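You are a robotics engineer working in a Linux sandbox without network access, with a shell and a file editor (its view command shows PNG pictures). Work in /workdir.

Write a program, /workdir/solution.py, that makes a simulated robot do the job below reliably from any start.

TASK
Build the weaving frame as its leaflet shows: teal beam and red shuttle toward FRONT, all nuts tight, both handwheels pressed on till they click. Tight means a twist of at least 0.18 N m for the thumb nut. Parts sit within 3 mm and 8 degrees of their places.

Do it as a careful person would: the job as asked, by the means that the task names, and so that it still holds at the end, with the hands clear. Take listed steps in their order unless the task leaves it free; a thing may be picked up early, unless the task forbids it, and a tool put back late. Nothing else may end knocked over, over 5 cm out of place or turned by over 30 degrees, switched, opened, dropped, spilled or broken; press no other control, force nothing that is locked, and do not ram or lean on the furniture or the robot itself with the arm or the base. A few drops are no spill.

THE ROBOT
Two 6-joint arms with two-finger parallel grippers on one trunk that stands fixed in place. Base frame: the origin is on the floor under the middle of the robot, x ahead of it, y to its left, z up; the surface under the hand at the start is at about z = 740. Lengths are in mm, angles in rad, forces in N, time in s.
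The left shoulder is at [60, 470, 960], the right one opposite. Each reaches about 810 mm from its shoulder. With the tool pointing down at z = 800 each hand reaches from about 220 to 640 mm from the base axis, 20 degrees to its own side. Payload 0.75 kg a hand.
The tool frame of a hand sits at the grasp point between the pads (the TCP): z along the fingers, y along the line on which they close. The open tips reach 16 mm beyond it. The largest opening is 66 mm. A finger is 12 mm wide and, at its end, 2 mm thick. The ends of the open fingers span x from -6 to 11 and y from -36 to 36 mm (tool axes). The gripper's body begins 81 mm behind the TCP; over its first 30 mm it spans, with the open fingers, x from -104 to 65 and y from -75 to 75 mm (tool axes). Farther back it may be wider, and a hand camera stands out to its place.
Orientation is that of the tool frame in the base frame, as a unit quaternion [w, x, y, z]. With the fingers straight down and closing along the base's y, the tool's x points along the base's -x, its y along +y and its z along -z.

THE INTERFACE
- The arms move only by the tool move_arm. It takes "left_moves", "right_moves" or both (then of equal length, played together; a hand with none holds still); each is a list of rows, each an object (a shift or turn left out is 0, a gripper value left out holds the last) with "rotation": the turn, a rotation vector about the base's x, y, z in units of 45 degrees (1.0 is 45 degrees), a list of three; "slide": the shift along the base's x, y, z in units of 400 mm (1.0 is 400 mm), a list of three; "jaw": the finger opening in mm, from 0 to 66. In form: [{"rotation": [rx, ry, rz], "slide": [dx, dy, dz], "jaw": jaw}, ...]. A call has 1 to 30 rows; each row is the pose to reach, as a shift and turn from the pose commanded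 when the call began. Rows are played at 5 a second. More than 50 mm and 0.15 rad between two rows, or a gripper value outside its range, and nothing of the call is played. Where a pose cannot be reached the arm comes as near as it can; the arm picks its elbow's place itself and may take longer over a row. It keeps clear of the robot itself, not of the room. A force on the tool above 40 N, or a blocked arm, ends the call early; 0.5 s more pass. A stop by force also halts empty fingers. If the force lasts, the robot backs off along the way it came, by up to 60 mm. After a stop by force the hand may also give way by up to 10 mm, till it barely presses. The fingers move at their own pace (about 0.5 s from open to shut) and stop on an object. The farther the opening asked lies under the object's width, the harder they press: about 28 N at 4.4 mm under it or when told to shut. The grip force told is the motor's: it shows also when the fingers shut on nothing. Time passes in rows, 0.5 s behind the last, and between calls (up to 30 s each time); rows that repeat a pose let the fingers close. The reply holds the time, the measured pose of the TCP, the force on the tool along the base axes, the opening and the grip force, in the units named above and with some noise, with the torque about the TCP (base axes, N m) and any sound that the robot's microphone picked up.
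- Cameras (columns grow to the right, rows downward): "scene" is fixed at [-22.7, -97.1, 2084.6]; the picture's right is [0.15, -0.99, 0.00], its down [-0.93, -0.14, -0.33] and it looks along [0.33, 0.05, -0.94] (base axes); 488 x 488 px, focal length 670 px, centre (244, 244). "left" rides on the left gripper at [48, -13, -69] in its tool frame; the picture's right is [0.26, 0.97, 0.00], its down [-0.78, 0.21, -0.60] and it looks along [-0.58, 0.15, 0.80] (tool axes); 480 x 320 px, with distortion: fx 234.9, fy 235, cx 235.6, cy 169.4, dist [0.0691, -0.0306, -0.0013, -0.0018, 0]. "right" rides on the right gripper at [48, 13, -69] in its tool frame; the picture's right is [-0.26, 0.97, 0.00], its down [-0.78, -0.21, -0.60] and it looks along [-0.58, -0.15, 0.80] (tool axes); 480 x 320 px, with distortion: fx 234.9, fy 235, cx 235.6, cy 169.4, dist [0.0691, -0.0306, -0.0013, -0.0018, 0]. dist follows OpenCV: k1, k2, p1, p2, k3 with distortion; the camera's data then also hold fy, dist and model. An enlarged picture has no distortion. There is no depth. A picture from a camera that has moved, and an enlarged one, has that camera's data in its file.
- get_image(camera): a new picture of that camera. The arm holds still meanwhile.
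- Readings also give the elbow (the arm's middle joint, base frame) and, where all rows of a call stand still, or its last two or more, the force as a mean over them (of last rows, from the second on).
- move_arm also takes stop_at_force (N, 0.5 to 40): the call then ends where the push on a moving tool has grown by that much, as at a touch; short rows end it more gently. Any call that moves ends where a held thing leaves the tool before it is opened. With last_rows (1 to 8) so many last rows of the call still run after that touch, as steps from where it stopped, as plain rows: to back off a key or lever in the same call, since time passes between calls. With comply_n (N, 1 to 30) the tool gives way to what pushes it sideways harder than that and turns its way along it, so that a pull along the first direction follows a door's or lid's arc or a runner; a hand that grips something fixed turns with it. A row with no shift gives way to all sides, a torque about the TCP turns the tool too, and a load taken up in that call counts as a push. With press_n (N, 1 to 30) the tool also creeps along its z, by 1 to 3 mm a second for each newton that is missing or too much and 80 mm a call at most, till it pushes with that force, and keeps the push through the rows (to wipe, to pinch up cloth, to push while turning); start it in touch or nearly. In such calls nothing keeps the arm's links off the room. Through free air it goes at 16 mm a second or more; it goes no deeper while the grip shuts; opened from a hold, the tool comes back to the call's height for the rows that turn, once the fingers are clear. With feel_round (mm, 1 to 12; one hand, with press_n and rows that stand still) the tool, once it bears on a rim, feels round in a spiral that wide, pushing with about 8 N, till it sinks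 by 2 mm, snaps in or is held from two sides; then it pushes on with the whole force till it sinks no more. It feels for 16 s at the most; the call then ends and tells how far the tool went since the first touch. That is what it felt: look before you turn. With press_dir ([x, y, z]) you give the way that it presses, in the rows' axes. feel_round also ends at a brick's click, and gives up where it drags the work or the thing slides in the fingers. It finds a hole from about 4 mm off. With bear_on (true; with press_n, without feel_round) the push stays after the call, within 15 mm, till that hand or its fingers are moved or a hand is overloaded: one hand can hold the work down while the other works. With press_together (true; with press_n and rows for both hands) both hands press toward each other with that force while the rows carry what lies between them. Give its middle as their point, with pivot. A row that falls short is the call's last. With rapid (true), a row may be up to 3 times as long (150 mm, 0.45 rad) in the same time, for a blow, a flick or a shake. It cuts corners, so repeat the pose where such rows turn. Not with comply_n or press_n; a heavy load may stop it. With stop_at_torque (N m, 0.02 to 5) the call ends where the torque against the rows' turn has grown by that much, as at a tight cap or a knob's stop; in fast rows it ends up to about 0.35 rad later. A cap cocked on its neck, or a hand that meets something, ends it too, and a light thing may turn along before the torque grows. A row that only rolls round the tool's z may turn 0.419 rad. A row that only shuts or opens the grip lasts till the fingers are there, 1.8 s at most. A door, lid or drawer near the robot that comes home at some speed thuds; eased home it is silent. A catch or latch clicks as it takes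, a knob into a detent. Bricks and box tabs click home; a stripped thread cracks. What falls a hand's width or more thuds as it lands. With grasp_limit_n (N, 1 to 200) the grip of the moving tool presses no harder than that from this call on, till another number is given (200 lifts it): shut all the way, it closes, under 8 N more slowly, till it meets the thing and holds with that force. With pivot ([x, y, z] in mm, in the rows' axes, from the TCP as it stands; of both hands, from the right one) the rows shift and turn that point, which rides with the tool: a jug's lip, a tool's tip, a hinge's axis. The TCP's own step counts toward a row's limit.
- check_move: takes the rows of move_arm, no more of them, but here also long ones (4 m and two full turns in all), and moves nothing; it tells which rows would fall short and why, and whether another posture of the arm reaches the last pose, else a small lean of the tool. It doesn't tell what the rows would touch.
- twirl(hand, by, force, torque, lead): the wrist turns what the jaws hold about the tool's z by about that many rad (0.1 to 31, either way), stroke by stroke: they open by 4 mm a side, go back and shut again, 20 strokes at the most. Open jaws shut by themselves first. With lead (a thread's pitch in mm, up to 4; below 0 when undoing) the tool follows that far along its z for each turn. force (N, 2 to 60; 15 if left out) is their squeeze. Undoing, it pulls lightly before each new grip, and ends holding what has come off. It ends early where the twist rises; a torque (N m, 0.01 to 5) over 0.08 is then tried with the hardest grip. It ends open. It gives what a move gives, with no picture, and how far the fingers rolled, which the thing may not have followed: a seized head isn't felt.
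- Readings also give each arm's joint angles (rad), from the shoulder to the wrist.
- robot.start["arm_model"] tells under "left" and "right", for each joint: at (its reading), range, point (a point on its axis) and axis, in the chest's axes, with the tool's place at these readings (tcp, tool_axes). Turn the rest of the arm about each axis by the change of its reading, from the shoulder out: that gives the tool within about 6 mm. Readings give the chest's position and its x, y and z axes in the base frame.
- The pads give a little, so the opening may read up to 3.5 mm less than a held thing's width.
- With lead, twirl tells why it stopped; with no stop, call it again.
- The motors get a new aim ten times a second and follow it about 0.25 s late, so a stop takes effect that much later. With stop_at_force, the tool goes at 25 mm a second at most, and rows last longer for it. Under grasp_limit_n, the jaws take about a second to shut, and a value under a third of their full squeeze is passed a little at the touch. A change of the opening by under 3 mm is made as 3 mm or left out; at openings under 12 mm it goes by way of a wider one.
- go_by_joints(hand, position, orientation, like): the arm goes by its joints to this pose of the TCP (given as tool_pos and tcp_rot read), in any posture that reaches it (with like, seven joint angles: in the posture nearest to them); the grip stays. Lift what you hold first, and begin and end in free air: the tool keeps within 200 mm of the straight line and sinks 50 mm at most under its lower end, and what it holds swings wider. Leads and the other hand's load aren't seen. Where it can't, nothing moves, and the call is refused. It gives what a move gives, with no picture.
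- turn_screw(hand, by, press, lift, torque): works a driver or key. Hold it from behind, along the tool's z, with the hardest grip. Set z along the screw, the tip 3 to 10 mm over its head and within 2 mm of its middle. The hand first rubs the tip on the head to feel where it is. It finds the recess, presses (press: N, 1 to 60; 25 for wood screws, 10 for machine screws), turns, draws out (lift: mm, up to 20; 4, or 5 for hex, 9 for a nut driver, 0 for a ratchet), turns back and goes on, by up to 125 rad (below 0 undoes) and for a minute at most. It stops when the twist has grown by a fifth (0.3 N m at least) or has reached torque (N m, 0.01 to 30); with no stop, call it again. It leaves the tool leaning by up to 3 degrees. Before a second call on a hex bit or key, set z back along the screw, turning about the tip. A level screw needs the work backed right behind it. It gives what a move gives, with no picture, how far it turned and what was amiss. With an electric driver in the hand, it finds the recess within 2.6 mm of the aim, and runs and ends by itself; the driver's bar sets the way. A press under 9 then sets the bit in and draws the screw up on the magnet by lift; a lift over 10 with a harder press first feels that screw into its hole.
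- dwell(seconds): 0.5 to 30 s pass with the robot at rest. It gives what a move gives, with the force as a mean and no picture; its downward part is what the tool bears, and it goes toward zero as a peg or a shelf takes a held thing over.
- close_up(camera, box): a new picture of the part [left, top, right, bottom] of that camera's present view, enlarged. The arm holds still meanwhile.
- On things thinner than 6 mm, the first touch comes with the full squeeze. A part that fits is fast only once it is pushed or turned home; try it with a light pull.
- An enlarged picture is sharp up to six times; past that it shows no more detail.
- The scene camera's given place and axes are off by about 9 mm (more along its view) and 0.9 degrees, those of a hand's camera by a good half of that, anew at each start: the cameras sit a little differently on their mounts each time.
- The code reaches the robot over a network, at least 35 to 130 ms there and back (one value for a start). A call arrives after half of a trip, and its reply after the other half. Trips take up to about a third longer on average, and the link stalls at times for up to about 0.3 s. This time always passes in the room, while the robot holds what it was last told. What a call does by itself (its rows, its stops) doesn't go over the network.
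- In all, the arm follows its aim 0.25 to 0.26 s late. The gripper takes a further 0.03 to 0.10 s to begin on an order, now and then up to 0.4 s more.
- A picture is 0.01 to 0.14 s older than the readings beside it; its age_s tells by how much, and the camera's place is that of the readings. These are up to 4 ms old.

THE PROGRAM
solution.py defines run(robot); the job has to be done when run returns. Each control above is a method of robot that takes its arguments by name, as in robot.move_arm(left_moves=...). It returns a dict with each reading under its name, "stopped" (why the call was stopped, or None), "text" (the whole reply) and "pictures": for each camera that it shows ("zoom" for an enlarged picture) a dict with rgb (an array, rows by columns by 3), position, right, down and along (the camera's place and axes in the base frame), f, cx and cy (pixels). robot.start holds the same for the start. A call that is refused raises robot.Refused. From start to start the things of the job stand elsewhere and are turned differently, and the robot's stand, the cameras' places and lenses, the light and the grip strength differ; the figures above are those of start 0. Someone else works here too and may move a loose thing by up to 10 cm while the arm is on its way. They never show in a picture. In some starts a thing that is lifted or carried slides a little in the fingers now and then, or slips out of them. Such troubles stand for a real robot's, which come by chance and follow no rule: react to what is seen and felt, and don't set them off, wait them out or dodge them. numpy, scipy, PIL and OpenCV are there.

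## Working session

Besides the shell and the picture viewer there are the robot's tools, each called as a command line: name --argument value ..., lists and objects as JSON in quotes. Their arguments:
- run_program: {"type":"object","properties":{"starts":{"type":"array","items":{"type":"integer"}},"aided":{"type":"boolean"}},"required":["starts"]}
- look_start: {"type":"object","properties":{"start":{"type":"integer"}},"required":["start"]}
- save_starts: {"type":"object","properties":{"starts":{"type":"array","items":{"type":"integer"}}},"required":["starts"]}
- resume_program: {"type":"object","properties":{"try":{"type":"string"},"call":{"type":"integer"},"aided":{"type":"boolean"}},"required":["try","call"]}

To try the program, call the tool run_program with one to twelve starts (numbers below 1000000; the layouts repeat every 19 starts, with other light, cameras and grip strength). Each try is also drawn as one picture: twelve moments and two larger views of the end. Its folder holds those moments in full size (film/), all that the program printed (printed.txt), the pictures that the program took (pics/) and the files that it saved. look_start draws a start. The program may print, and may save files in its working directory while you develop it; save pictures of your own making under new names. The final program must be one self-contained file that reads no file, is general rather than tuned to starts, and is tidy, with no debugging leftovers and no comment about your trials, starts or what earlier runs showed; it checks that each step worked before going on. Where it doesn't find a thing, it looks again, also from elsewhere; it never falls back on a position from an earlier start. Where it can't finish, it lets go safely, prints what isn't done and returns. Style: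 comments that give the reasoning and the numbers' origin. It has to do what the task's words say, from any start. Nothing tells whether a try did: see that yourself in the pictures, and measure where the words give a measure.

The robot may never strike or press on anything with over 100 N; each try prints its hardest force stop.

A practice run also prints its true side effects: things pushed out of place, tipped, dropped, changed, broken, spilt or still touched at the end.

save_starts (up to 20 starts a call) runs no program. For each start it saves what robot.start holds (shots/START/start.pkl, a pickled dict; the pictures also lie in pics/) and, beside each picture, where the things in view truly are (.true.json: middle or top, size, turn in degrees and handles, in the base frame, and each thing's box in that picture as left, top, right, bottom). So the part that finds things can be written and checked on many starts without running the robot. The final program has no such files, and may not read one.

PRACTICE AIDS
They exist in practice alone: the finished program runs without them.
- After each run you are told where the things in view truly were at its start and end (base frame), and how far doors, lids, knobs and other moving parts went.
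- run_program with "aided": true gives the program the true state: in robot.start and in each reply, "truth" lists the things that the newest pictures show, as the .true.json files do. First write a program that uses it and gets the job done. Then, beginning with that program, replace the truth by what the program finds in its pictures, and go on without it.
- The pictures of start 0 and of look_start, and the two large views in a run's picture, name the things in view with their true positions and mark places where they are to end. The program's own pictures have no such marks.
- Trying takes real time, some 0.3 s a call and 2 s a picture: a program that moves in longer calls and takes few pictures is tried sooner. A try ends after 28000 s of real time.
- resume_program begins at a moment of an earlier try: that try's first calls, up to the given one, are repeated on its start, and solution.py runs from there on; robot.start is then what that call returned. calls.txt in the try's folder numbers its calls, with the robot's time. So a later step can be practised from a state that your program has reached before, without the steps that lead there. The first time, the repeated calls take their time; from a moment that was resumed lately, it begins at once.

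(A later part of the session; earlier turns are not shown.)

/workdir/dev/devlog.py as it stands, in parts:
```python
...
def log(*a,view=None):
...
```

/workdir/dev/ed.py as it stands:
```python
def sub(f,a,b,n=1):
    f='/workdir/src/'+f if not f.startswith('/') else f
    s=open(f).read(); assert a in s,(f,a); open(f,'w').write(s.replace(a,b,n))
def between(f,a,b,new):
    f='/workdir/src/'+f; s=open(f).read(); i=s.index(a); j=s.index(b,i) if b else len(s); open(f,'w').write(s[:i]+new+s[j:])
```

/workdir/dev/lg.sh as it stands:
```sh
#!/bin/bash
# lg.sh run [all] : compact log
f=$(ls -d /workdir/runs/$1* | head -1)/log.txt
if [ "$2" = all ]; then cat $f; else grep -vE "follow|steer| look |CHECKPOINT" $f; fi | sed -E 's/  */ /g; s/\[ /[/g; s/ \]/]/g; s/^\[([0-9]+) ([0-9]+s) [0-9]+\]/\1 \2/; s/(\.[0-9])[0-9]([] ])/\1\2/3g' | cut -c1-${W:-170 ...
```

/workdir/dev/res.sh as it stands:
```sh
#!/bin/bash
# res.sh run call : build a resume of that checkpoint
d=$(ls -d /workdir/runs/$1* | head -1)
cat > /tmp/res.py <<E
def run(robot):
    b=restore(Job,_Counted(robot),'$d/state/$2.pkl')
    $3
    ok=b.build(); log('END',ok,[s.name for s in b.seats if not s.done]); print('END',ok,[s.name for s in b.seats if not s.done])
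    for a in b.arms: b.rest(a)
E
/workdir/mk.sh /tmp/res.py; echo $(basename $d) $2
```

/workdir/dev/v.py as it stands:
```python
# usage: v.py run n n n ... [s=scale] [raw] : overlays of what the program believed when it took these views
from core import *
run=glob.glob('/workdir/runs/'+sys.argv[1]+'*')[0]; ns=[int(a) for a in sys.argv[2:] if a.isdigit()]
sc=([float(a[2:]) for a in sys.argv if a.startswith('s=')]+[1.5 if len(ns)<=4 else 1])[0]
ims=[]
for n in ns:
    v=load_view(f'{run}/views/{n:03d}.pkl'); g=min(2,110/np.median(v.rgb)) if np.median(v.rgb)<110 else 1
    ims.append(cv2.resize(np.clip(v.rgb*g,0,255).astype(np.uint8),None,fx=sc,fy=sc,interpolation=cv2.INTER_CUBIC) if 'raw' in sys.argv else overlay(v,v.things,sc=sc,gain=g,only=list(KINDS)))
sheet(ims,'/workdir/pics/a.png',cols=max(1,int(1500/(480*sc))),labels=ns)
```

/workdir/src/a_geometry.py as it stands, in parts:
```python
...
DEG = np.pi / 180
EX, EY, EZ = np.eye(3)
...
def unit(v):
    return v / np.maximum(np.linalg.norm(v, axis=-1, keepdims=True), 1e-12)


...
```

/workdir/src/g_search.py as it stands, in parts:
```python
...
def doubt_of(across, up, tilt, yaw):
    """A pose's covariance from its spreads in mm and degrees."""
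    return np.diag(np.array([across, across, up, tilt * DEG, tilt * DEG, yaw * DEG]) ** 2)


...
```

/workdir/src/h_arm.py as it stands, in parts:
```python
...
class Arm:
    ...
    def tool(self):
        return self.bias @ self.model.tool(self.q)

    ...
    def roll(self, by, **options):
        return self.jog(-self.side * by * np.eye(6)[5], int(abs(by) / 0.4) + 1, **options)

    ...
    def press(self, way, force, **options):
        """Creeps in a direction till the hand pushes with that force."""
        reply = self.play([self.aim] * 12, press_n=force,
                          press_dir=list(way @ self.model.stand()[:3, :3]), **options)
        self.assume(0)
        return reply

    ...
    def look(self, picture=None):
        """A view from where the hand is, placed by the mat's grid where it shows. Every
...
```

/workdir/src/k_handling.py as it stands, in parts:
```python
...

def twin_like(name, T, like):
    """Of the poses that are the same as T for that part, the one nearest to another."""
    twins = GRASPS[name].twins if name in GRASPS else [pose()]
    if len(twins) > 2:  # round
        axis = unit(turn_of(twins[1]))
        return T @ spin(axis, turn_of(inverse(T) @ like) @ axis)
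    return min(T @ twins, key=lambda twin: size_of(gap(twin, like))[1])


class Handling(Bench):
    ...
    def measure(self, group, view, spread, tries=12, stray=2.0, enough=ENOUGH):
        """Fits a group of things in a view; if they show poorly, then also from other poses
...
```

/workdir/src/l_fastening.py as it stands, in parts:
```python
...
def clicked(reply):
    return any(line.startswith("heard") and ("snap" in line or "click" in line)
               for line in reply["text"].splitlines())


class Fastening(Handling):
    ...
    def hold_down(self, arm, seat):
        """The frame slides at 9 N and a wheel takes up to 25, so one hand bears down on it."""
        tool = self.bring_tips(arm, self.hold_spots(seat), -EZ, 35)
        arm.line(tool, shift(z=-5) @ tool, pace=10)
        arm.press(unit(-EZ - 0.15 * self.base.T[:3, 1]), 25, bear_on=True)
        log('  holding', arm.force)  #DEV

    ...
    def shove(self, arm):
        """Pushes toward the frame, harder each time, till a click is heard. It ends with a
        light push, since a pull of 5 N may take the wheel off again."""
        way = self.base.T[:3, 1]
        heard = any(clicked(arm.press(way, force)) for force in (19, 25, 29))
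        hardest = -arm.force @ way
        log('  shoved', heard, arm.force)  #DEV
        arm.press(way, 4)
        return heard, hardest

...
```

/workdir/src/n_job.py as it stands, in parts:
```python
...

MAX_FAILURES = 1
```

```bash
cd /workdir/dev; cat t45.py; python v.py 041 13 s=2
```

```text
from core import *
run=glob.glob('/workdir/runs/'+sys.argv[1]+'*')[0]; ims=[]; name=sys.argv[2]
for n in sys.argv[3:]:
    v=load_view(f'{run}/views/{int(n):03d}.pkl')
    c=[(t,T) for t,T in v.stage(v.things) if t.name==name]
    t,T=min(c,key=lambda p:np.linalg.norm(p[1][:3,3]-carry(v.T,(0,0,100))))
    P,_,m=fit([t],[v],v.things,doubt_of(1.5,1.5,2,2),(6.,3.,1.5),[T]); print(n,round(m,2),(gap(T,P[0])*[1,1,1,1e3,1e3,1e3]).round(1),P[0][:3,3].round(1))
    t.T=P[0]; v.riders=[(a,P[0] if a is t else b) for a,b in v.riders]
    u=v.project(P[0][:3,3]).astype(int); h=75
    ov=overlay(v,v.things,sc=3,gain=1.6,only=[name])
    ov=np.pad(ov,((300,300),(300,300),(0,0))); ims.append(ov[300+3*(u[1]-h):300+3*(u[1]+h),300+3*(u[0]-h):300+3*(u[0]+h)])
sheet(ims,'/workdir/pics/a.png',cols=3,labels=sys.argv[3:])
```

View /workdir/pics/a.png

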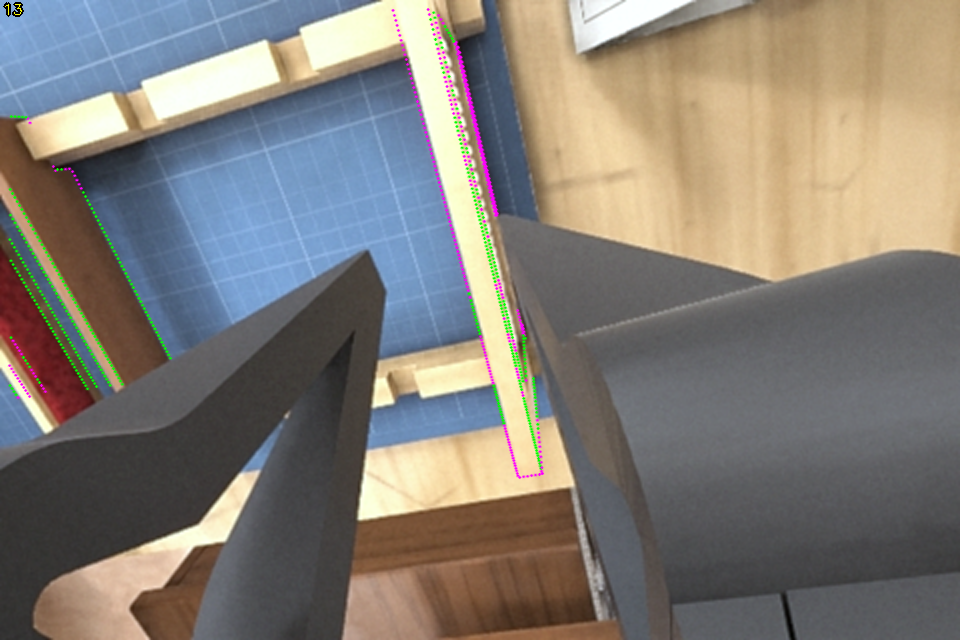

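```bash
cd /workdir; cat src/e_locate.py; grep -n "doubt_of" src/*.py | cut -c1-150
```

```text
# ======================================================================================
# Where the cameras are. The mat's printed grid (10 mm, every fifth line bold) gives a hand
# camera's true pose; the fingers in its picture give its seat on the gripper.
# ======================================================================================

def camera_pose(picture):
    axes = np.array([picture["right"], picture["down"], picture["along"]], float).T
    return pose(picture["position"], Rotation.from_matrix(axes).as_matrix())


def from_above(view, z, low, high, cell, image):
    """The image as it would lie on the level z: rows count x and columns y."""
    x, y = (np.arange(a, b, cell) for a, b in zip(low, high))
    points = np.stack(np.broadcast_arrays(x[:, None], y[None, :], z), -1)
    pixels = view.project(points)
    return view.colours(pixels, image), view.holds(pixels, 1) & (view.depth(points) > 1)


def on_level(view, pixels, z):
    rays = view.rays(pixels)
    return view.T[:3, 3] + rays * (z - view.T[2, 3]) / np.minimum(rays[:, 2:], -1e-3)


def find_mat(picture, height):
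    """The mat's rough pose in the robot's frame: the rectangle that holds most blue."""
    view = View(picture, camera_pose(picture))
    cell, low, high = 5.0, np.array([50.0, -750.0]), np.array([950.0, 750.0])
    blue, _ = from_above(view, height, low, high, cell, view.blue.astype(np.float32))
    grid = np.stack(np.meshgrid(*[np.arange(-90, 91) * cell] * 2, indexing="ij"), -1)
    best = (0, None)
    for yaw in np.arange(-40, 41, 2) * DEG:
        beyond = (np.abs(grid @ turn(EZ * yaw)[:2, :2]) - MAT_HALF).max(-1)
        kernel = np.where(beyond < 0, 1 + beyond.clip(-30) / 100, -1.0 * (beyond < 30))
        score = cv2.filter2D(blue, -1, kernel.astype(np.float32), borderType=cv2.BORDER_CONSTANT)
        x, y = low + np.array(np.unravel_index(score.argmax(), score.shape)) * cell
        best = max(best, (score.max(), flat(x, y, height, yaw)), key=lambda pair: pair[0])
    return best[1] if best[0] * cell ** 2 > 0.08 * 4 * MAT_HALF.prod() else None


def open_mat(view):
    """Pixels well inside the bare mat, its pale lines included."""
    closed = cv2.morphologyEx(view.blue.astype(np.uint8), cv2.MORPH_CLOSE, np.ones((3, 3)))
    return cv2.erode(closed, np.ones((7, 7))) > 0


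def paleness(view, blur):
    return cv2.GaussianBlur(np.log(view.rgb[..., :2].sum(2) + 10), (0, 0), blur)


class GridLines(Marks):
    """The middles of the grid's cell sides that a view shows."""

    def __init__(self, view, reach):
        x, y = np.meshgrid(*[np.arange(-half, half + 1, 10.0) for half in GRID_HALF])
        nodes = np.c_[x.ravel(), y.ravel(), 0 * x.ravel()]
        along = np.repeat([EX, EY], len(nodes), 0)
        points = np.r_[nodes, nodes] + 5 * along
        pixels = view.project(points)
        keep = ((points[:, :2] <= GRID_HALF).all(1) & (view.depth(points) > 20)
                & view.holds(pixels, 4))
        keep[keep] = open_mat(view)[tuple(pixels[keep, ::-1].T.astype(int))]
        points, along, pixels = points[keep], along[keep], pixels[keep]
        tangent = view.project(points + along) - pixels
        across = unit(tangent)[:, ::-1] * (1, -1)
        apart = np.abs(((view.project(points + along[:, [1, 0, 2]]) - pixels) * across).sum(1))
        keep = apart > 0.45  # lines under 4.5 px apart run together
        self.view, self.points, self.across = view, points[keep], across[keep]
        self.count = len(self.points)
        if not self.count:
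            return
        self.scale, self.expect = view.f / view.depth(self.points), np.ones(self.count)
        line = np.arange(-20, 21)[None, :, None] * self.STEP
        middle = pixels[keep, None] + self.across[:, None] * line
        pale = paleness(view, 0.6)
        profile = np.mean([view.colours(middle + tangent[keep, None] * s, pale)
                           for s in np.linspace(-3.6, 3.6, 7)], 0)
        ridge = profile[:, 4:-4] - (profile[:, :-8] + profile[:, 8:]) / 2
        self.likeness = np.clip(ridge / 0.04, 0, 1)
        self._peaks(ridge, np.maximum(min(reach, 4.5) * apart[keep], 1.2))
        self.axis, self.weight = along[keep, 0].astype(int), ridge[:, 14:19].max(1).clip(0, 0.3)

    def slip(self):
        """The shift in whole cells that puts the boldest lines where the mat has them."""
        shift = np.zeros(3)
        for k in (0, 1):
            mine = self.axis == k
            fifth = np.rint((GRID_HALF[k] - self.points[mine, k]) / 10).astype(int) % 5
            counts = np.bincount(fifth, None, 5)
            boldness = np.bincount(fifth, self.weight[mine], 5) / np.maximum(counts, 1)
            if counts.min() >= 4 and boldness.max() > 1.25 * boldness[0]:
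                shift[k] = 10 * ((boldness.argmax() + 2) % 5 - 2)
        return shift


def trace_grid(view, spread):
    """Moves the view's camera onto the grid. Returns the pose's covariance if enough of
    the grid is seen and agrees, else None."""
    start = view.T
    for reach in (4.0, 2.5, 1.5):
        lines = GridLines(view, reach)
        if lines.count < 25:
            break
        slopes = -lines.jacobian(view.T[:3, 3])
        step, doubt = settle([(lines, slopes)], gap(view.T, start), spread, reach)
        view.T = nudge(view.T, step)
    else:
        found, weight = lines.nearest(slopes @ step, 2.0)
        clear = weight > 0.2
        miss = np.abs(found - slopes @ step) / lines.scale
        if clear.mean() > 0.6 and np.median(miss[clear]) < 0.3:
            view.T = pose(lines.slip()) @ view.T
            return doubt
    view.T = start
    return None


def guess_from_grid(view):
    """A camera pose from the grid alone, for a start that is up to 8 degrees and 25 mm
    off in height: the turn from where the two families of lines meet, the height and the
    place from their spacing and phase, up to whole bold squares."""
    pale, inside = paleness(view, 1.0), open_mat(view)
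    if inside.mean() < 0.03:
        return view.T
    xx, yy, xy = (cv2.Sobel(pale, -1, a, b) for a, b in ((2, 0), (0, 2), (1, 1)))
    ridge = np.hypot((xx - yy) / 2, xy) - (xx + yy) / 2
    a, b, c = (cv2.GaussianBlur(v * inside, (0, 0), 2.5)
               for v in (xx * xx + xy * xy, xy * (xx + yy), yy * yy + xy * xy))
    chosen = inside & (ridge > np.percentile(ridge[inside], 75))
    pixels = np.argwhere(chosen)[:, ::-1]
    angle = np.arctan2(2 * b, a - c)[chosen] / 2
    rays = view.rays(pixels)
    planes = np.cross(rays, view.rays(pixels + np.c_[-np.sin(angle), np.cos(angle)]))
    steep = unit(rays)[:, 2] < -0.4
    runs_along = (np.abs(planes[:, 1]) < np.abs(planes[:, 0])).astype(int)[steep]
    rays, weight = rays[steep], np.minimum(ridge[chosen], np.percentile(ridge[chosen], 92))[steep]
    ways = [line_direction(rays[runs_along == k], weight[runs_along == k], k) for k in (0, 1)]
    righting = Rotation.from_matrix([ways[0], ways[1], np.cross(*ways)]).as_matrix()
    rays = rays @ righting.T
    slants = [(rays[:, k] / -rays[:, 2])[runs_along != k] for k in (0, 1)]
    weights = [weight[runs_along != k] for k in (0, 1)]
    heights = view.T[2, 3] + np.arange(-30, 30, 0.25)
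    waves = [np.exp(0.2j * np.pi * heights[:, None] * s) @ w for s, w in zip(slants, weights)]
    best = np.argmax(np.abs(waves[0]) + np.abs(waves[1]))
    T = pose((0, 0, heights[best]), righting @ view.T[:3, :3])
    for k in (0, 1):
        phase = np.angle(waves[k][best]) * 5 / np.pi
        line = (heights[best] * slants[k] - phase) / 10
        on = np.abs(line - np.rint(line)) < 0.25
        fifth = np.rint(line[on]).astype(int) % 5
        boldness = np.bincount(fifth, weights[k][on] ** 2, 5) / (np.bincount(fifth, None, 5) + 1)
        place = GRID_HALF[k] - phase - 10 * boldness.argmax()
        T[k, 3] = place + 50 * np.rint((view.T[k, 3] - place) / 50)
    return T


def line_direction(rays, weight, axis):
    """The direction near that axis about which the rays bunch into the fewest planes."""
    ahead, aside, down = rays[:, axis], rays[:, 1 - axis], -rays[:, 2]
    best = np.zeros(2)
    for span, step, width in ((0.15, 0.01, 0.006), (0.012, 0.002, 0.003)):
        trials, bins = np.arange(-span, span + 1e-9, step), int(3.2 / width)
        sharpness = []
        for swing in best[0] + trials:
            angle = np.arctan2(aside - swing * ahead, down - (best[1] + trials)[:, None] * ahead)
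            slot = ((angle + 1.6) / width).astype(int) + bins * np.arange(len(trials))[:, None]
            counts = np.bincount(slot.ravel(), np.tile(weight, len(trials)), bins * len(trials))
            counts = counts.reshape(len(trials), bins)
            spikes = cv2.GaussianBlur(counts, (3, 1), 0) - cv2.blur(counts, (int(0.06 / width) | 1, 1))
            sharpness.append((spikes ** 2).sum(1))
        best = best + trials[list(np.unravel_index(np.argmax(sharpness), (len(trials),) * 2))]
    return unit(np.eye(3)[axis] + best[0] * np.eye(3)[1 - axis] - best[1] * EZ)


def count_squares(view):
    """Shifts the camera by whole bold squares till the mat ends where its blue does."""
    rim = np.array([(s * MAT_HALF[0], t * MAT_HALF[1], 0) for s, t in itertools.product(
        np.linspace(-1, 1, 41), repeat=2) if max(abs(s), abs(t)) == 1])
    outward = np.trunc(rim / np.r_[MAT_HALF, 1])
    blue = view.blue.astype(np.float32)
    spots = on_level(view, np.argwhere(open_mat(view))[::20, ::-1], 0.0)

    def merit(move):
        inner, outer = (view.project(rim + s * outward - move) for s in (-6, 6))
        seen = view.holds(inner, 1) & view.holds(outer, 1)
        ends = view.colours(inner, blue) * (1 - view.colours(outer, blue))
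        spilt = (np.abs(spots + move)[:, :2] > MAT_HALF + 6).any(1).mean()
        return ends @ seen - 300 * spilt - np.linalg.norm(move) / 25

    moves = np.array(list(itertools.product(range(-100, 101, 50), range(-100, 101, 50), [0])))
    view.T = pose(max(moves, key=merit)) @ view.T


def find_mount(side, shots):
    """The camera's pose in the tool frame, from pictures of the empty fingers at several
    openings, and how well their outlines agree. shots: (picture, opening) pairs."""
    nominal = nominal_mount(side)
    views = [View(picture, nominal) for picture, _ in shots]
    hands = [Thing("fingers", fingers_shape(opening), pose()) for _, opening in shots]

    def rows_for(reach):
        rows = []
        for view, hand in zip(views, hands):
            edges = Edges(view, [(hand, hand.T)], hand, reach)
            # Only the outlines of the fingers' straight ends are known exactly.
            edges.expect = 1.0 * ((edges.points[:, 2] > -20) & (edges.material == UNKNOWN).any(0))
            rows.append((edges, -edges.jacobian(view.T[:3, 3])))
        return rows

    # The fingers are the darkest thing in view: try all seats for the strongest contrast.
    moves = np.array(list(itertools.product(np.arange(-16, 17, 1.6), repeat=3)))
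    contrast = np.zeros(len(moves))
    for view, (edges, _) in zip(views, rows_for(1.0)):
        some = np.flatnonzero(edges.expect)[::3]
        outward = edges.across[some] * np.where(edges.material[1, some] == UNKNOWN, 1, -1)[:, None]
        pixels = view.project(edges.points[some] - moves[:, None])
        light = np.log(cv2.GaussianBlur(view.rgb.max(2), (0, 0), 1.5) + LOG_FLOOR)
        rise = view.colours(pixels + 4 * outward, light) - view.colours(pixels - 4 * outward, light)
        contrast += np.clip(rise, -0.6, 0.6).sum(1)
    mount = pose(moves[contrast.argmax()]) @ nominal
    spread = np.diag([6.0 ** 2] * 3 + [0.015 ** 2] * 3)
    for reach in (2.5, 1.5, 0.8, 0.8):
        for view in views:
            view.T = mount
        rows = rows_for(reach)
        step, _ = settle(rows, gap(mount, nominal), spread, reach)
        mount = nudge(mount, step)
    return mount, agreement(rows, step)
src/g_search.py:29:def doubt_of(across, up, tilt, yaw):
src/g_search.py:145:    spread = doubt_of(5 * rough, 4 if loose else 1.5, 12 if loose else 1.5, 8 * rough)
src/k_handling.py:81:        return self.measure(self.frame, view, doubt_of(0.7, 0.15, 0.04, 0.3), 0, enough=0.4)
src/k_handling.py:87:            if view is not None and self.measure(self.frame, view, doubt_of(2, 0.15, 0.04, 1), 40, 4):
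src/k_handling.py:120:        if not self.measure([part], view, doubt_of(2, 1, 3, 3)):
src/k_handling.py:193:        if not self.measure([part], arm.look(), doubt_of(2, 1, 4, 4)):
src/k_handling.py:241:            shows = self.measure([part], view, doubt_of(1, 1.5, 1.5, 1))
src/l_fastening.py:102:        shows = self.measure([nut], view, doubt_of(1, 1.5, 0.3, 0.3), 4)
src/l_fastening.py:203:        if not self.measure([wheel], view, doubt_of(2, 1, 3, 3)):
src/m_dragging.py:288:        self.measure(self.frame, arm.look(), doubt_of(2, 0.15, 0.04, 2))
src/n_job.py:122:        if view is not None and self.measure(self.frame, view, doubt_of(2, 0.15, 0.04, 1), 40, 4):
src/n_job.py:143:            if view is not None and self.measure([part], view, doubt_of(2, 1, 3, 3), 6):
src/n_job.py:146:            if close is None or not self.measure([part], close, doubt_of(2, 2, 4, 4), 30, 3):
```

```bash
cd /workdir; cat src/j_grasps.py
```

```text
# ======================================================================================
# The ways to hold each part, and which of them an arm can use at a given place.
# ======================================================================================

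PINCH = np.array([3.4, 0.0, 13.0])  # between the fingertips, 3 mm short of their ends
HOVER = 45.0  # so far off a grasp, the fingers are clear of the part
ALL_ROUND = range(-165, 181, 15)
ASLANT = (-55, -45, -30, -15, 0, 15, 30, 45, 55)
# How far each finger opens beyond the part, the margin that it then keeps from other things,
# and the cost of that. Costs count in about a half of what it takes to move a part once.
PLAYS = [(9.0, 3.5, 0.0), (6.0, 2.0, 0.3), (4.0, 2.0, 0.6), (3.0, 0.8, 1.2)]


def grasps_at(point, closing, width, leans, deeper=0.0, cost=0.0):
    """Tool poses that pinch a part at a point, leaning about the closing line by so many
    degrees, with the camera on either side. Round parts are taken deeper in the fingers."""
    for lean, flip in itertools.product(leans, (1, -1)):
        pointing = turn(closing * lean * DEG) @ (EY if closing[2] else -EZ)
        axes = np.c_[np.cross(flip * closing, pointing), flip * closing, pointing]
        yield pose(point - axes @ (PINCH - EZ * deeper), axes), width, cost


class Grasps:
    def __init__(self, name, axis, folds, *families):
        """The part looks the same after each of so many turns about the axis: its twins."""
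        self.twins = np.array([spin(axis, 2 * np.pi * k / folds) for k in range(folds)])
        # The gripper's body must keep off the part itself, too.
        kept = [grasp for grasp in itertools.chain(*families) if all(
            (carry(grasp[0], BODY_SKIN) @ s.normals.T - s.offsets).max(1).min() > 6
            for s in SHAPES[name].solids)]
        self.poses, self.widths, self.costs = (np.array(column) for column in zip(*kept))

    def nearest(self, tool, number):
        """The number and twin of the grasp that comes nearest to a tool pose in the part's
        frame. The present number stands unless another is clearly nearer."""
        pinches = (self.twins @ self.poses[:, None] @ pose(PINCH)).reshape(-1, 4, 4)
        off = np.linalg.norm(gap(pinches, tool @ pose(PINCH)) * (1, 1, 1, 60, 60, 60), axis=1)
        off = off.reshape(len(self.poses), -1)
        off[number] -= 4
        number, twin = np.unravel_index(off.argmin(), off.shape)
        return number, self.twins[twin]


def beam_grasps(name):
    return Grasps(name, EY, 36, *[grasps_at((0, y, 0), EX, 29, ASLANT[1:-1], 5, abs(y) / 60)
                                  for y in (-25, 0, 25)])


def slat_grasps(name, z, width):
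    return Grasps(name, EZ, 2, *[grasps_at((0, y, z), EX, width, ASLANT, 0, abs(y) / 80)
                                 for y in (-40, -20, 0, 20, 40)])


# For turning, a nut lies along the wrist's last joint, in the middle of the pads: near their
# edge it is squeezed out as the twist grows.
NUT_TWIRL = shift(3, 0, 21.5) @ DOWN
# A side is held by one of the posts between its slots.
POSTS = [(-46.5, 0.5), (-15.5, 0.0), (15.5, 0.0), (46.5, 0.5)]
GRASPS = {
    "side": Grasps("side", EZ, 2, *[grasps_at((x, 0, 33), EY, 20, ASLANT, 0, cost)
                                    for x, cost in POSTS]),
    "teal beam": beam_grasps("teal beam"),
    "cream beam": beam_grasps("cream beam"),
    # Held by its ends, a cap can be rolled upright.
    "cap": Grasps("cap", EZ, 1, grasps_at((14, 0, 6.5), EY, 20, ALL_ROUND),
                  grasps_at((15, 0, 6.5), EX, 56, ALL_ROUND, 0, 0.4),
                  grasps_at((8, 0, 6), EZ, 12, ALL_ROUND, 0, 0.4)),
    "nut": Grasps("nut", EZ, 12, grasps_at((0, 0, 9), EY, 25.5, ALL_ROUND, 2.5),
                  [(NUT_TWIRL, 25.5, 0.0)]),
    "wheel": Grasps("wheel", EY, 24, grasps_at((0, -1, -2), EX, 39.8, range(-90, 91, 15))),
    "heddle": slat_grasps("heddle", 71, 8),
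    "shed stick": slat_grasps("shed stick", 21, 6),
    "shuttle": slat_grasps("shuttle", 21, 6),
}


def backed_off(tools, distance):
    """Tool poses moved off their grasps, as steeply upward as the fingers' faces allow."""
    closing, moved = tools[..., :3, 1], tools.copy()
    moved[..., :3, 3] += distance * unit(EZ - closing * closing[..., 2:])
    return moved


def strain(arm, tools):
    """The cost of these tool poses for the arm, regardless of what stands about. It grows
    with the tool's lean, the camera's, and toward the limits of the joints."""
    spare = np.minimum(arm.reaches(tools), arm.reaches(backed_off(tools, HOVER)))
    steep = -tools[:, 2, 2]
    sight = -tools[:, 2, :3] @ unit(PINCH - arm.model.mount()[:3, 3])
    cost = 1.5 * (1 - steep) + 1.2 * (1 - sight) + 0.8 * np.clip(1 - spare / 0.25, 0, 1) ** 2
    return np.where(spare > 0.01, cost, np.inf)


def squeeze(tools, width, heights):
    """The cost of fitting the hand in at these poses, and the opening to come in with."""
    cost, opening = np.full(len(tools), np.inf), np.zeros(len(tools))
    left = np.flatnonzero(heights.clear(tools, BODY_SKIN, 6.0))
    for play, margin, price in PLAYS:
        wide = min(width + 2 * play, WIDEST)
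        fits = heights.clear(tools[left], finger_points(wide), margin)
        cost[left[fits]], opening[left[fits]] = price, wide
        left = left[~fits]
    return cost, opening


def holds(arm, name, stances, heights, wanted=True):
    """The cost of holding a part at each stance, by each grasp, as each of its twins.
    Without an arm, only the hand is considered."""
    grasps = GRASPS[name]
    tools = np.array(stances)[:, None, None] @ (grasps.twins @ grasps.poses[:, None])
    # The tool leans by 57 degrees at the most, and its closing line by 33.
    able = (tools[..., 2, 2] < -0.55) & (np.abs(tools[..., 2, 1]) < 0.55)
    able &= np.asarray(wanted)[..., None]
    cost = np.where(able, grasps.costs[:, None], np.inf)
    if arm is not None and able.any():
        cost[able] += strain(arm, tools[able])
    for width in set(grasps.widths):
        some = np.isfinite(cost) & (grasps.widths == width)[:, None]
        cost[some] += squeeze(tools[some], width, heights)[0]
    return cost


# ======================================================================================
# The leaflet's steps, and planning how a part gets to its seat.
# ======================================================================================

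AXLE_Z = BOARD + SLOTS[2][2] + 6  # a beam's stubs, 12 mm thick, lie on the floors of their slots
SIDE_TOP = BOARD + SIDE_HEIGHT
WHEEL_Y = -89.0
CORNERS = list(itertools.product(both(STUD_X), both(STUD_Y)))
STEPS = [
    [("side", shift(0, y, BOARD)) for y in both(STUD_Y)],
    [("teal beam", shift(-BEAM_X, 0, AXLE_Z)), ("cream beam", shift(BEAM_X, 0, AXLE_Z))],
    [("cap", flat(x, y, SIDE_TOP, np.pi * (x > 0))) for x, y in CORNERS],
    [("nut", shift(x, y, SIDE_TOP + CAP_HEIGHT)) for x, y in CORNERS],
    [("wheel", shift(x, WHEEL_Y, AXLE_Z)) for x in both(BEAM_X)],
    [("heddle", shift(z=BOARD + SLOTS[0][2]))],
    [("shuttle", shift(-STICK_X, 0, BOARD + SLOTS[1][2])),
     ("shed stick", shift(STICK_X, 0, BOARD + SLOTS[1][2]))],
]
# The heddle leaves a finger little room, so the sticks are let go this far above their seats.
# A nut slips on its stud's tip by some 2.5 mm before the thread takes.
LET_GO = {"shuttle": 7.0, "shed stick": 7.0, "nut": 6.5}
# How a part can be set down on the mat for a while, and at what cost.
PARKING = {
    "side": [(UPRIGHT, 0)],
    "cap": [(UPRIGHT, 0), (ON_SIDE, 0.3), (ON_OTHER_SIDE, 0.3)],
    "nut": [(UPRIGHT, 0), (ON_SIDE, 2)],
    "wheel": [(ON_SIDE, 0.5), (ON_OTHER_SIDE, 0.5)],
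}
MOVE_COST = 2.0


class Seat:
    def __init__(self, step, name, T):
        self.step, self.name, self.T = step, name, T
        self.part = None
        self.done = False  # a nut has to be tight as well, and a wheel to have clicked

    @property
    def last_held(self):
        """The part's pose when the hand lets go, in the base's frame."""
        return shift(z=LET_GO.get(self.name, 0)) @ self.T

    @property
    def grasps(self):
        """Which grasps will do: a nut is turned about the tool's own axis, and a wheel is
        pushed from behind."""
        poses = GRASPS[self.name].poses
        if self.name == "nut":
            return np.arange(len(poses)) == len(poses) - 1
        return (poses[:, 1, 2] > 0.2) | (self.name != "wheel")


class Move:
    """One arm takes a part by a grasp and sets it down at a goal: a seat or a parking place."""

    def __init__(self, cost, arm, part, number, twin, goal, seat):
        self.cost, self.arm, self.part, self.goal, self.seat = cost, arm, part, goal, seat
        grasps, self.number = GRASPS[part.name], number
        self.grasp, self.width = grasps.poses[number], grasps.widths[number]
        self.twin = grasps.twins[twin]


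def parking_places(name, heights, base, rng, count):
    """Random free places on the mat and on the base's board, and what it costs to use each."""
    places, costs = [], []
    for (rest, cost), (ground, half, share) in itertools.product(PARKING.get(name, ()), (
            (pose(), MAT_HALF, 1.0), (base @ shift(z=BOARD), np.array([45, 45]), 0.3))):
        rest = rest @ pose(-SHAPES[name].middle)
        rest[2, 3] -= carry(rest, SHAPES[name].corners)[:, 2].min()
        poses = hinge(2, rng.uniform(-np.pi, np.pi, 12 * count))
        poses[:, :2, 3] = rng.uniform(-1, 1, (len(poses), 2)) * half
        poses = ground @ poses @ rest
        spots = SKINS[name] @ poses[:, :3, :3].swapaxes(1, 2) + poses[:, None, :3, 3]
        free = heights.under(spots, 12.0) < ground[2, 3] + 7.5
        free &= (np.abs(spots[..., :2]) < MAT_HALF - 8).all(2)
        chosen = poses[free.all(1)][:int(share * count / (1 + 2 * cost))]
        places += list(chosen)
        costs += [cost] * len(chosen)
    return places, np.array(costs, float)


def plan_move(bench, part, seats, places=(), prices=()):
    """The first move on the cheapest way of a part to one of the seats, by way of these
    parking places if that helps. With no seats, the way ends at a parking place."""
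    heights, name = bench.heights([part]), part.name
    stances = [bench.base.T @ seat.last_held for seat in seats] + list(places)
    numbers = np.arange(len(GRASPS[name].poses))
    taking, setting = [], []  # by arm, grasp and twin; by arm, stance and grasp
    for arm in bench.arms:
        cost = holds(arm, name, [part.world], heights, arm.load is None and part.holder is None)[0]
        if part.holder is arm:
            cost[part.grasp] = 0
        taking.append(cost + [[bench.grudges[part, arm, number]] for number in numbers])
        # A relay may go on by any grasp; otherwise only those count that can be had now.
        wanted = np.array([seat.grasps for seat in seats] + [numbers >= 0] * len(places))
        if not (len(seats) and len(places)):
            wanted &= np.isfinite(cost).any(1)
        setting.append(holds(arm, name, stances, heights, wanted).min(2))
    taking, setting = np.array(taking), np.array(setting)
    for k, seat in enumerate(seats):
        setting[:, k] += [[bench.hindrance(arm, seat)] for arm in bench.arms]
    prices = np.r_[np.zeros(len(seats)), prices]
    to_go = np.where(np.arange(len(stances)) < (len(seats) or len(stances)), 0, np.inf)
    for _ in range(3):
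        onward = (setting + (to_go + prices)[:, None]).min(1) + MOVE_COST
        to_go = np.minimum(to_go, (setting + onward[:, None]).min((0, 2)))
    arriving = setting + (to_go + prices)[:, None] + MOVE_COST
    total = taking + arriving.min(1)[..., None]
    a, number, twin = np.unravel_index(total.argmin(), total.shape)
    k = arriving[a, :, number].argmin()
    return Move(total.min(), bench.arms[a], part, number, twin, stances[k],
                seats[k] if k < len(seats) else None)
```

```bash
cd /workdir/dev; sed -n 20,40p ../src/g_search.py; python - <<'E'
from ed import *
f='k_handling.py'
sub(f,'''def twin_like(name''','''def doubt_at_rest(part, mm=2.0):
    """The longer a lying part is, the less it can be tilted from how it was last seen."""
    half, axes = (part.shape.high - part.shape.low) / 2, part.T[:3, :3]
    tilts = mm * np.minimum(1.5 * DEG, 0.6 / np.hypot(np.roll(half, 1), np.roll(half, 2)))
    spread = doubt_of(mm, mm / 2, 0, mm)
    spread[3:, 3:] += axes * tilts ** 2 @ axes.T
    return spread


def twin_like(name''')
sub(f,"self.measure([part], view, doubt_of(2, 1, 3, 3))","self.measure([part], view, doubt_at_rest(part))")
sub(f,"arm.look(), doubt_of(2, 1, 4, 4))","arm.look(), doubt_at_rest(part, 2.5))")
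sub(f,"doubt_of(1, 1.5, 1.5, 1))","doubt_at_rest(part, 1.2) + doubt_of(0, 1.3, 0, 0))")
sub('n_job.py',"view, doubt_of(2, 1, 3, 3), 6)","view, doubt_at_rest(part), 6)")
f='l_fastening.py'
sub(f,'''        arm.press(unit(-EZ - 0.15 * self.base.T[:3, 1]), 25, bear_on=True)
''','''        self.bear_down(arm)

    def bear_down(self, arm):
        arm.press(unit(-EZ - 0.15 * self.base.T[:3, 1]), 25, bear_on=True)
''')
between(f,'''        heard = any(clicked(arm.press(way, force))''','''        arm.press(way, 4)''','''        for force in (17, 23, 28):
            # The soft arm, pushed one way, strains sideways by nearly as much; that must go.
            reply = arm.press(way, force, comply_n=4)
            heard, hardest = clicked(reply), -arm.force @ way
            log('  shoved', heard, arm.force, arm.torque, arm.tool[:3, 3], arm.tool[:3, 2])  #DEV
            if heard:
                break
            if reply["stopped"]:  # an overload also ends the other hand's bearing down
                self.bear_down(arm.other)
''')
sub('n_job.py','MAX_FAILURES = 1','MAX_FAILURES = 2')
E
cd ..; dev/res.sh 039 774
```

```text
}
# The places that the mat's rack and cradles have for parts; they are tried first.
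HOLDERS = {"shuttle": [(-75, -245, 16.7)], "shed stick": [(-28, -245, 16.6)],
           "teal beam": [(27, -245, 22)], "cream beam": [(93, -245, 22)],
           "heddle": [(148, -245, 11.6)], "wheel": [(-134, -150, 23.4), (-134, -220, 23.4)]}
HALF_TURN = spin(EZ, np.pi)
MAT_TOP = Shape([box(both(MAT_HALF[0] - 6), both(MAT_HALF[1] - 6), (-1, 0), "mat")])


def doubt_of(across, up, tilt, yaw):
    """A pose's covariance from its spreads in mm and degrees."""
    return np.diag(np.array([across, across, up, tilt * DEG, tilt * DEG, yaw * DEG]) ** 2)


def covered(view, stage):
    """The pixels that these things take up, and a little more."""
    mask = np.zeros(view.rgb.shape[:2], np.uint8)
    for thing, T in stage:
        for solid in thing.shape.solids[thing.name in ("mat", "table"):]:
            corners = carry(T, solid.corners)
            if view.depth(corners).min() < 20:
039_start8 774
```

resume_program --try "039_start8" --call 774

```text
start 8: the program ran to its end; ended at 1502 s after 160 calls; force stops 0; side effects: sl wheel0 is still touched; picture: runs/042_start8/film.png
truly, at the start (base frame, mm): frame base middle [415.0, 20.0, 790.0], turned -90.0 degrees; frame side middle [420.0, 175.0, 771.0], turned -91.0 degrees; frame side middle [420.0, 237.0, 771.0], turned -89.0 degrees; teal cloth beam middle [407.0, -232.0, 771.0], turned 0.0 degrees; cream warp beam middle [473.0, -232.0, 771.0], turned 0.0 degrees; bearing cap middle [320.0, 298.0, 760.0], turned -103.0 degrees; bearing cap middle [505.0, 404.0, 750.0], turned 76.0 degrees; bearing cap middle [397.0, 361.0, 760.0], turned 168.0 degrees; bearing cap middle [523.0, 290.0, 759.0], turned -51.0 degrees; heddle middle [528.0, -225.0, 796.0], turned -90.0 degrees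; shed stick middle [352.0, -225.0, 773.0], turned -90.0 degrees; red stick shuttle middle [305.0, -225.0, 773.0], turned -90.0 degrees; handwheel middle [246.0, -130.0, 772.0], turned -161.0 degrees; handwheel middle [246.0, -200.0, 772.0], turned -161.0 degrees; thumb nut middle [255.0, 290.0, 757.0], turned -90.0 degrees; thumb nut middle [255.0, 228.0, 757.0], turned -90.0 degrees
truly, at the end (base frame, mm): frame base middle [325.0, 21.0, 790.0], turned -106.0 degrees; frame side middle [305.0, -46.0, 787.0], turned -106.0 degrees; frame side middle [345.0, 88.0, 787.0], turned -106.0 degrees; teal cloth beam middle [260.0, 33.0, 796.0], turned -17.0 degrees; cream warp beam middle [387.0, -3.0, 796.0], turned -18.0 degrees; bearing cap middle [228.0, -24.0, 813.0], turned 74.0 degrees; bearing cap middle [381.0, -69.0, 813.0], turned -104.0 degrees; bearing cap middle [268.0, 110.0, 813.0], turned 73.0 degrees; bearing cap middle [421.0, 66.0, 813.0], turned -106.0 degrees; heddle middle [529.0, -225.0, 796.0], turned -90.0 degrees; shed stick middle [353.0, -225.0, 773.0], turned -90.0 degrees; red stick shuttle middle [306.0, -225.0, 773.0], turned -90.0 degrees; handwheel middle [181.0, -310.0, 1017.0], turned -56.0 degrees; handwheel middle [247.0, -200.0, 773.0], turned 138.0 degrees; thumb nut middle [397.0, -72.0, 830.0], turned -26.0 degrees; thumb nut middle [435.0, 62.0, 830.0], turned 4.0 degrees
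the wheel does not sit in its place
not to be found: wheel
not to be found: wheel
END False ['wheel', 'wheel', 'heddle', 'shuttle', 'shed stick']
```

```bash
cd /workdir; W=200 dev/lg.sh 042 all | grep -v -e follow -e steer | head -120
```

```text
774 0s CHECKPOINT 774
774 0s MOVE wheel right 3.46 to [66. -89.] lean [0. 0.26 -0.9]
777 1168s #1 look right True [0.5 0.4 0.4 -0.2 0.8 1.7] 4
777 1168s measure wheel 1 tries 4 0.69 [0.37 0.5 0.6 44.0 4.1 18.0]
777 1168s odd 0.0
781 1173s reached [-0.81 0.28 -0.6]
782 1174s gripped 37.7 39.8
784 1176s #2 look right True [0.1 -0.3 0.2 0.1 -0.1 1.1] 1
784 1176s measure wheel 1 tries 0 0.79 [0.09 -0.1 -0.0 -26.8 -3.2 -7.6]
789 1189s holding [-6.14 8.85 24.2]
790 1189s #3 look right True [-0.5 0.3 0.3 -0.5 -1.1 1.2] 3
790 1189s measure wheel 1 tries 0 0.91 [-0.04 0.0 0. -2.3 -1.3 -2.7]
790 1189s measure base 13 tries 0 0.31 [-0.08 -0.8 0.0 -0.0 -0.0 1.3]
794 1194s touched [0.92 -11.15 -1.2] [-4.5 -8.2 6.2]
795 1200s >> 'stopped in row 12 (right hand): it sank and bears again, or is held from two sides; the commanded pose is now the measured one' the right tool went since the first touch: [1.8, 9.5, 0.4]
795 1200s felt [0.36 -1.8 -1.2] [0. -0.9 2.3]
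796 1204s shoved False [-11.76 -21.86 4.3] [0.1 -0.0 0.1] [-6.2 -103.0 56.3] [0.0 0.1 -0.9]
797 1207s shoved False [-14.68 -28.05 3.5] [0.0 -0.1 0.1] [-5.6 -102.1 56.3] [0. 0.1 -0.9]
798 1210s shoved False [-15.79 -32.85 4.2] [-0.0 -0.1 0.1] [-5.2 -101.5 56.2] [0. 0.1 -0.9]
799 1213s >> None heard: snap
799 1213s pushed False [0.63 0.02 -1.3] [0.4 -8.3 -5.8]
805 1220s CHECKPOINT 805
812 1240s holding [-6.34 9.25 24.5]
813 1240s #4 look right True [-1.3 0.6 -0.2 -1.8 -3.6 0.2] 5
813 1240s measure base 14 tries 0 0.54 [0.9 -0.81 0.0 -0.0 -0.1 5.1]
813 1240s measure wheel 1 tries 9 0.58 [-0.02 -0.9 2.2 11.9 -14.6 -1.3]
818 1248s shoved False [-8.25 -18.27 2.8] [0. -0.0 0.1] [5.7 -113.0 53.6] [-0.1 0.4 -0.8]
819 1251s shoved False [-13.87 -27.75 4.8] [0.2 -0.0 0.1] [6.0 -112.8 53.4] [-0.1 0.4 -0.8]
820 1254s shoved False [-13.67 -29.85 6.2] [0.1 0.0 0.2] [6.8 -112.5 53.3] [-0.1 0.4 -0.8]
821 1257s poked True [1.76 -7.81 -4.2]
824 1260s >> None heard: pop
832 1268s #5 look right True [-0.9 0.2 -0.1 -1.3 -1.6 -0.1] 3
832 1268s measure base 14 tries 0 0.09 [-0.87 0.2 -0.0 -0.0 0.0 2.0]
832 1268s measure wheel 1 tries 12 0.26 [4.15 3.3 6.8 -3.8 -29.3 5.4]
832 1268s SEATED? wheel False 0.0 [0. 0. 0. 0. 0. 0.]
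835 1277s #6 look right True [-0.5 -0.2 0.2 1.7 2.8 -0.1] 6
835 1277s measure base 14 tries 0 0.04 [-0.85 0.0 -0.0 -0. -0.0 -0.0]
835 1277s measure wheel 1 tries 12 0.09 [-0.24 5.8 1.3 -15.2 -15.5 29.0]
835 1277s SEATED? wheel False 0.0 [0. 0. 0. 0. 0. 0.]
837 1282s #7 look right True [-0.7 0. -0.4 0.2 -0.2 0.9] 4
837 1282s measure base 14 tries 0 0.07 [-0.06 -0.0 -0. 0.0 -0. -0.5]
837 1282s measure wheel 1 tries 12 0.06 [-0.05 -0.0 0.0 0.4 -0.0 1.3]
837 1282s SEATED? wheel False 0.0 [0. 0. 0. 0. 0. 0.]
839 1286s #8 look right True [-0.5 0.2 0.2 0.9 1.3 -0.1] 4
839 1286s measure base 14 tries 0 0.09 [-0.5 0.22 -0.0 -0.0 -0.0 0.3]
839 1286s measure wheel 1 tries 12 0.14 [4.57 0.8 -5.4 -165.9 112.0 -105.6]
839 1286s SEATED? wheel False 0.0 [0. 0. 0. 0. 0. 0.]
839 1286s TROUBLE the wheel does not sit in its place
839 1286s CHECKPOINT 839
844 1296s #9 look left True [-0.6 0.1 0.2 -1.7 -0.5 4.3] 11
844 1296s measure base 14 tries 3 0.89 [-5.81 -4.2 -0.2 -1.2 2.8 -74.9]
847 1303s #10 look right True [-0.4 -0.3 0.5 0.9 1.3 0.6] 5
847 1303s measure wheel 1 tries 6 0.17 [0.25 1.8 0.1 -3.0 1.1 -4.6]
849 1305s #11 look right True [-0.1 -0. 0.2 1. 2.4 0.7] 2
849 1305s measure wheel 1 tries 29 0.18 [0.56 2.5 0.5 19.4 -5.4 5.1]
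851 1308s #12 look right True [-0.2 0.1 0.2 -0.7 0.7 0.9] 2
853 1312s #13 look right True [-0.4 -0.1 0.2 3.4 1. -0.9] 6
855 1316s #14 look right True [-0. 0.2 -0.3 -0.5 0.9 0.7] 1
857 1319s #15 look right True [-0. 0.3 0.1 -0.3 0.3 -0.8] 1
860 1326s #16 look left True [-0.2 0.2 0.1 0.4 -0.1 -0.] 1
862 1332s #17 look left True [-0.1 0. 0.3 -0.1 1.4 0.4] 2
864 1336s #18 look left True [0.1 -0. 0. -1.6 2.5 -3.3] 5
867 1344s #19 look right True [-0.3 0.2 0.2 -1. 2.3 0.8] 4
869 1349s #20 look right True [0.3 -0.2 0.5 1.4 2. 1.4] 1
872 1356s #21 look left True [-0.7 -0. -0.1 1.8 -0. -0.4] 4
875 1364s #22 look right True [-0.8 -0.2 0.3 0.5 2.8 1.4] 10
878 1371s #23 look left True [-0.1 -0.4 0.3 -0.2 -0. 0.4] 1
881 1378s #24 look right True [-0.1 -0.8 0.6 1.1 1.6 0.] 4
883 1382s #25 look right True [-0.4 -0.3 0.3 0.9 0.3 -0.] 3
885 1388s #26 look right True [-0.8 -0.1 -0.5 -0.7 1.9 2.3] 9
887 1393s #27 look right True [-0. -0.4 -0.3 0.7 1.6 1.] 2
887 1393s TROUBLE not to be found: wheel
887 1393s CHECKPOINT 887
892 1402s #28 look left True [-0.1 0.1 -0.2 0.3 1.1 1.2] 2
892 1402s measure base 13 tries 0 0.9 [-0. 0.07 0.12 -0.0 -0.0 0.1]
895 1409s #29 look right True [-0.1 0. 0.3 0.8 -0.6 0.2] 1
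897 1412s #30 look right True [-0.4 -0.2 -0.1 0.4 1.1 -0.3] 2
900 1420s #31 look left True [-0.3 -0.2 -0. 0.8 0.8 0.8] 2
902 1423s #32 look left True [-0.2 -0. -0.2 -0.6 -0.3 0.3] 0
905 1430s #33 look right True [0.2 -0.4 0.3 0.6 2.8 -2.5] 4
907 1436s #34 look right True [-0.2 0.1 -0.1 0.3 -0.8 2.2] 2
909 1440s #35 look right True [0. -0.1 -0.2 0.5 0.4 -0.5] 0
912 1447s #36 look left True [-0.3 -0. 0.5 2.3 1.4 -0.5] 6
914 1452s #37 look left True [0.1 -0.1 0.2 0.8 0. 3.] 4
916 1456s #38 look left True [-0.4 0.1 -0. 1.1 0.9 0.7] 3
919 1464s #39 look right True [-0.2 0. -0. -1.1 2.3 0.5] 3
922 1472s #40 look left True [-0.2 0.2 0.5 -0.3 2.5 0.3] 4
924 1476s #41 look left True [0.4 0.2 0.1 -0.3 0.4 -3.4] 3
927 1484s #42 look right True [-0.6 -0.1 -0. 0. -2.3 -0.8] 2
930 1491s #43 look left True [-0.2 0.3 0.3 -0. 2.2 0.] 4
933 1499s #44 look right True [-0.2 -0.5 -0. 0.1 1.6 1.6] 3
933 1499s TROUBLE not to be found: wheel
933 1499s CHECKPOINT 933
933 1499s END False ['wheel', 'wheel', 'heddle', 'shuttle', 'shed stick']
```

```bash
cd /workdir/dev; python v.py 042 3 4 5 6 s=1.5; ls ../runs/042*/film
```

```text
00_1156s.png
01_1156s.png
02_1219s.png
03_1219s.png
04_1286s.png
05_1286s.png
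06_1356s.png
07_1356s.png
08_1430s.png
09_1430s.png
10_1502s.png
11_1502s.png
```

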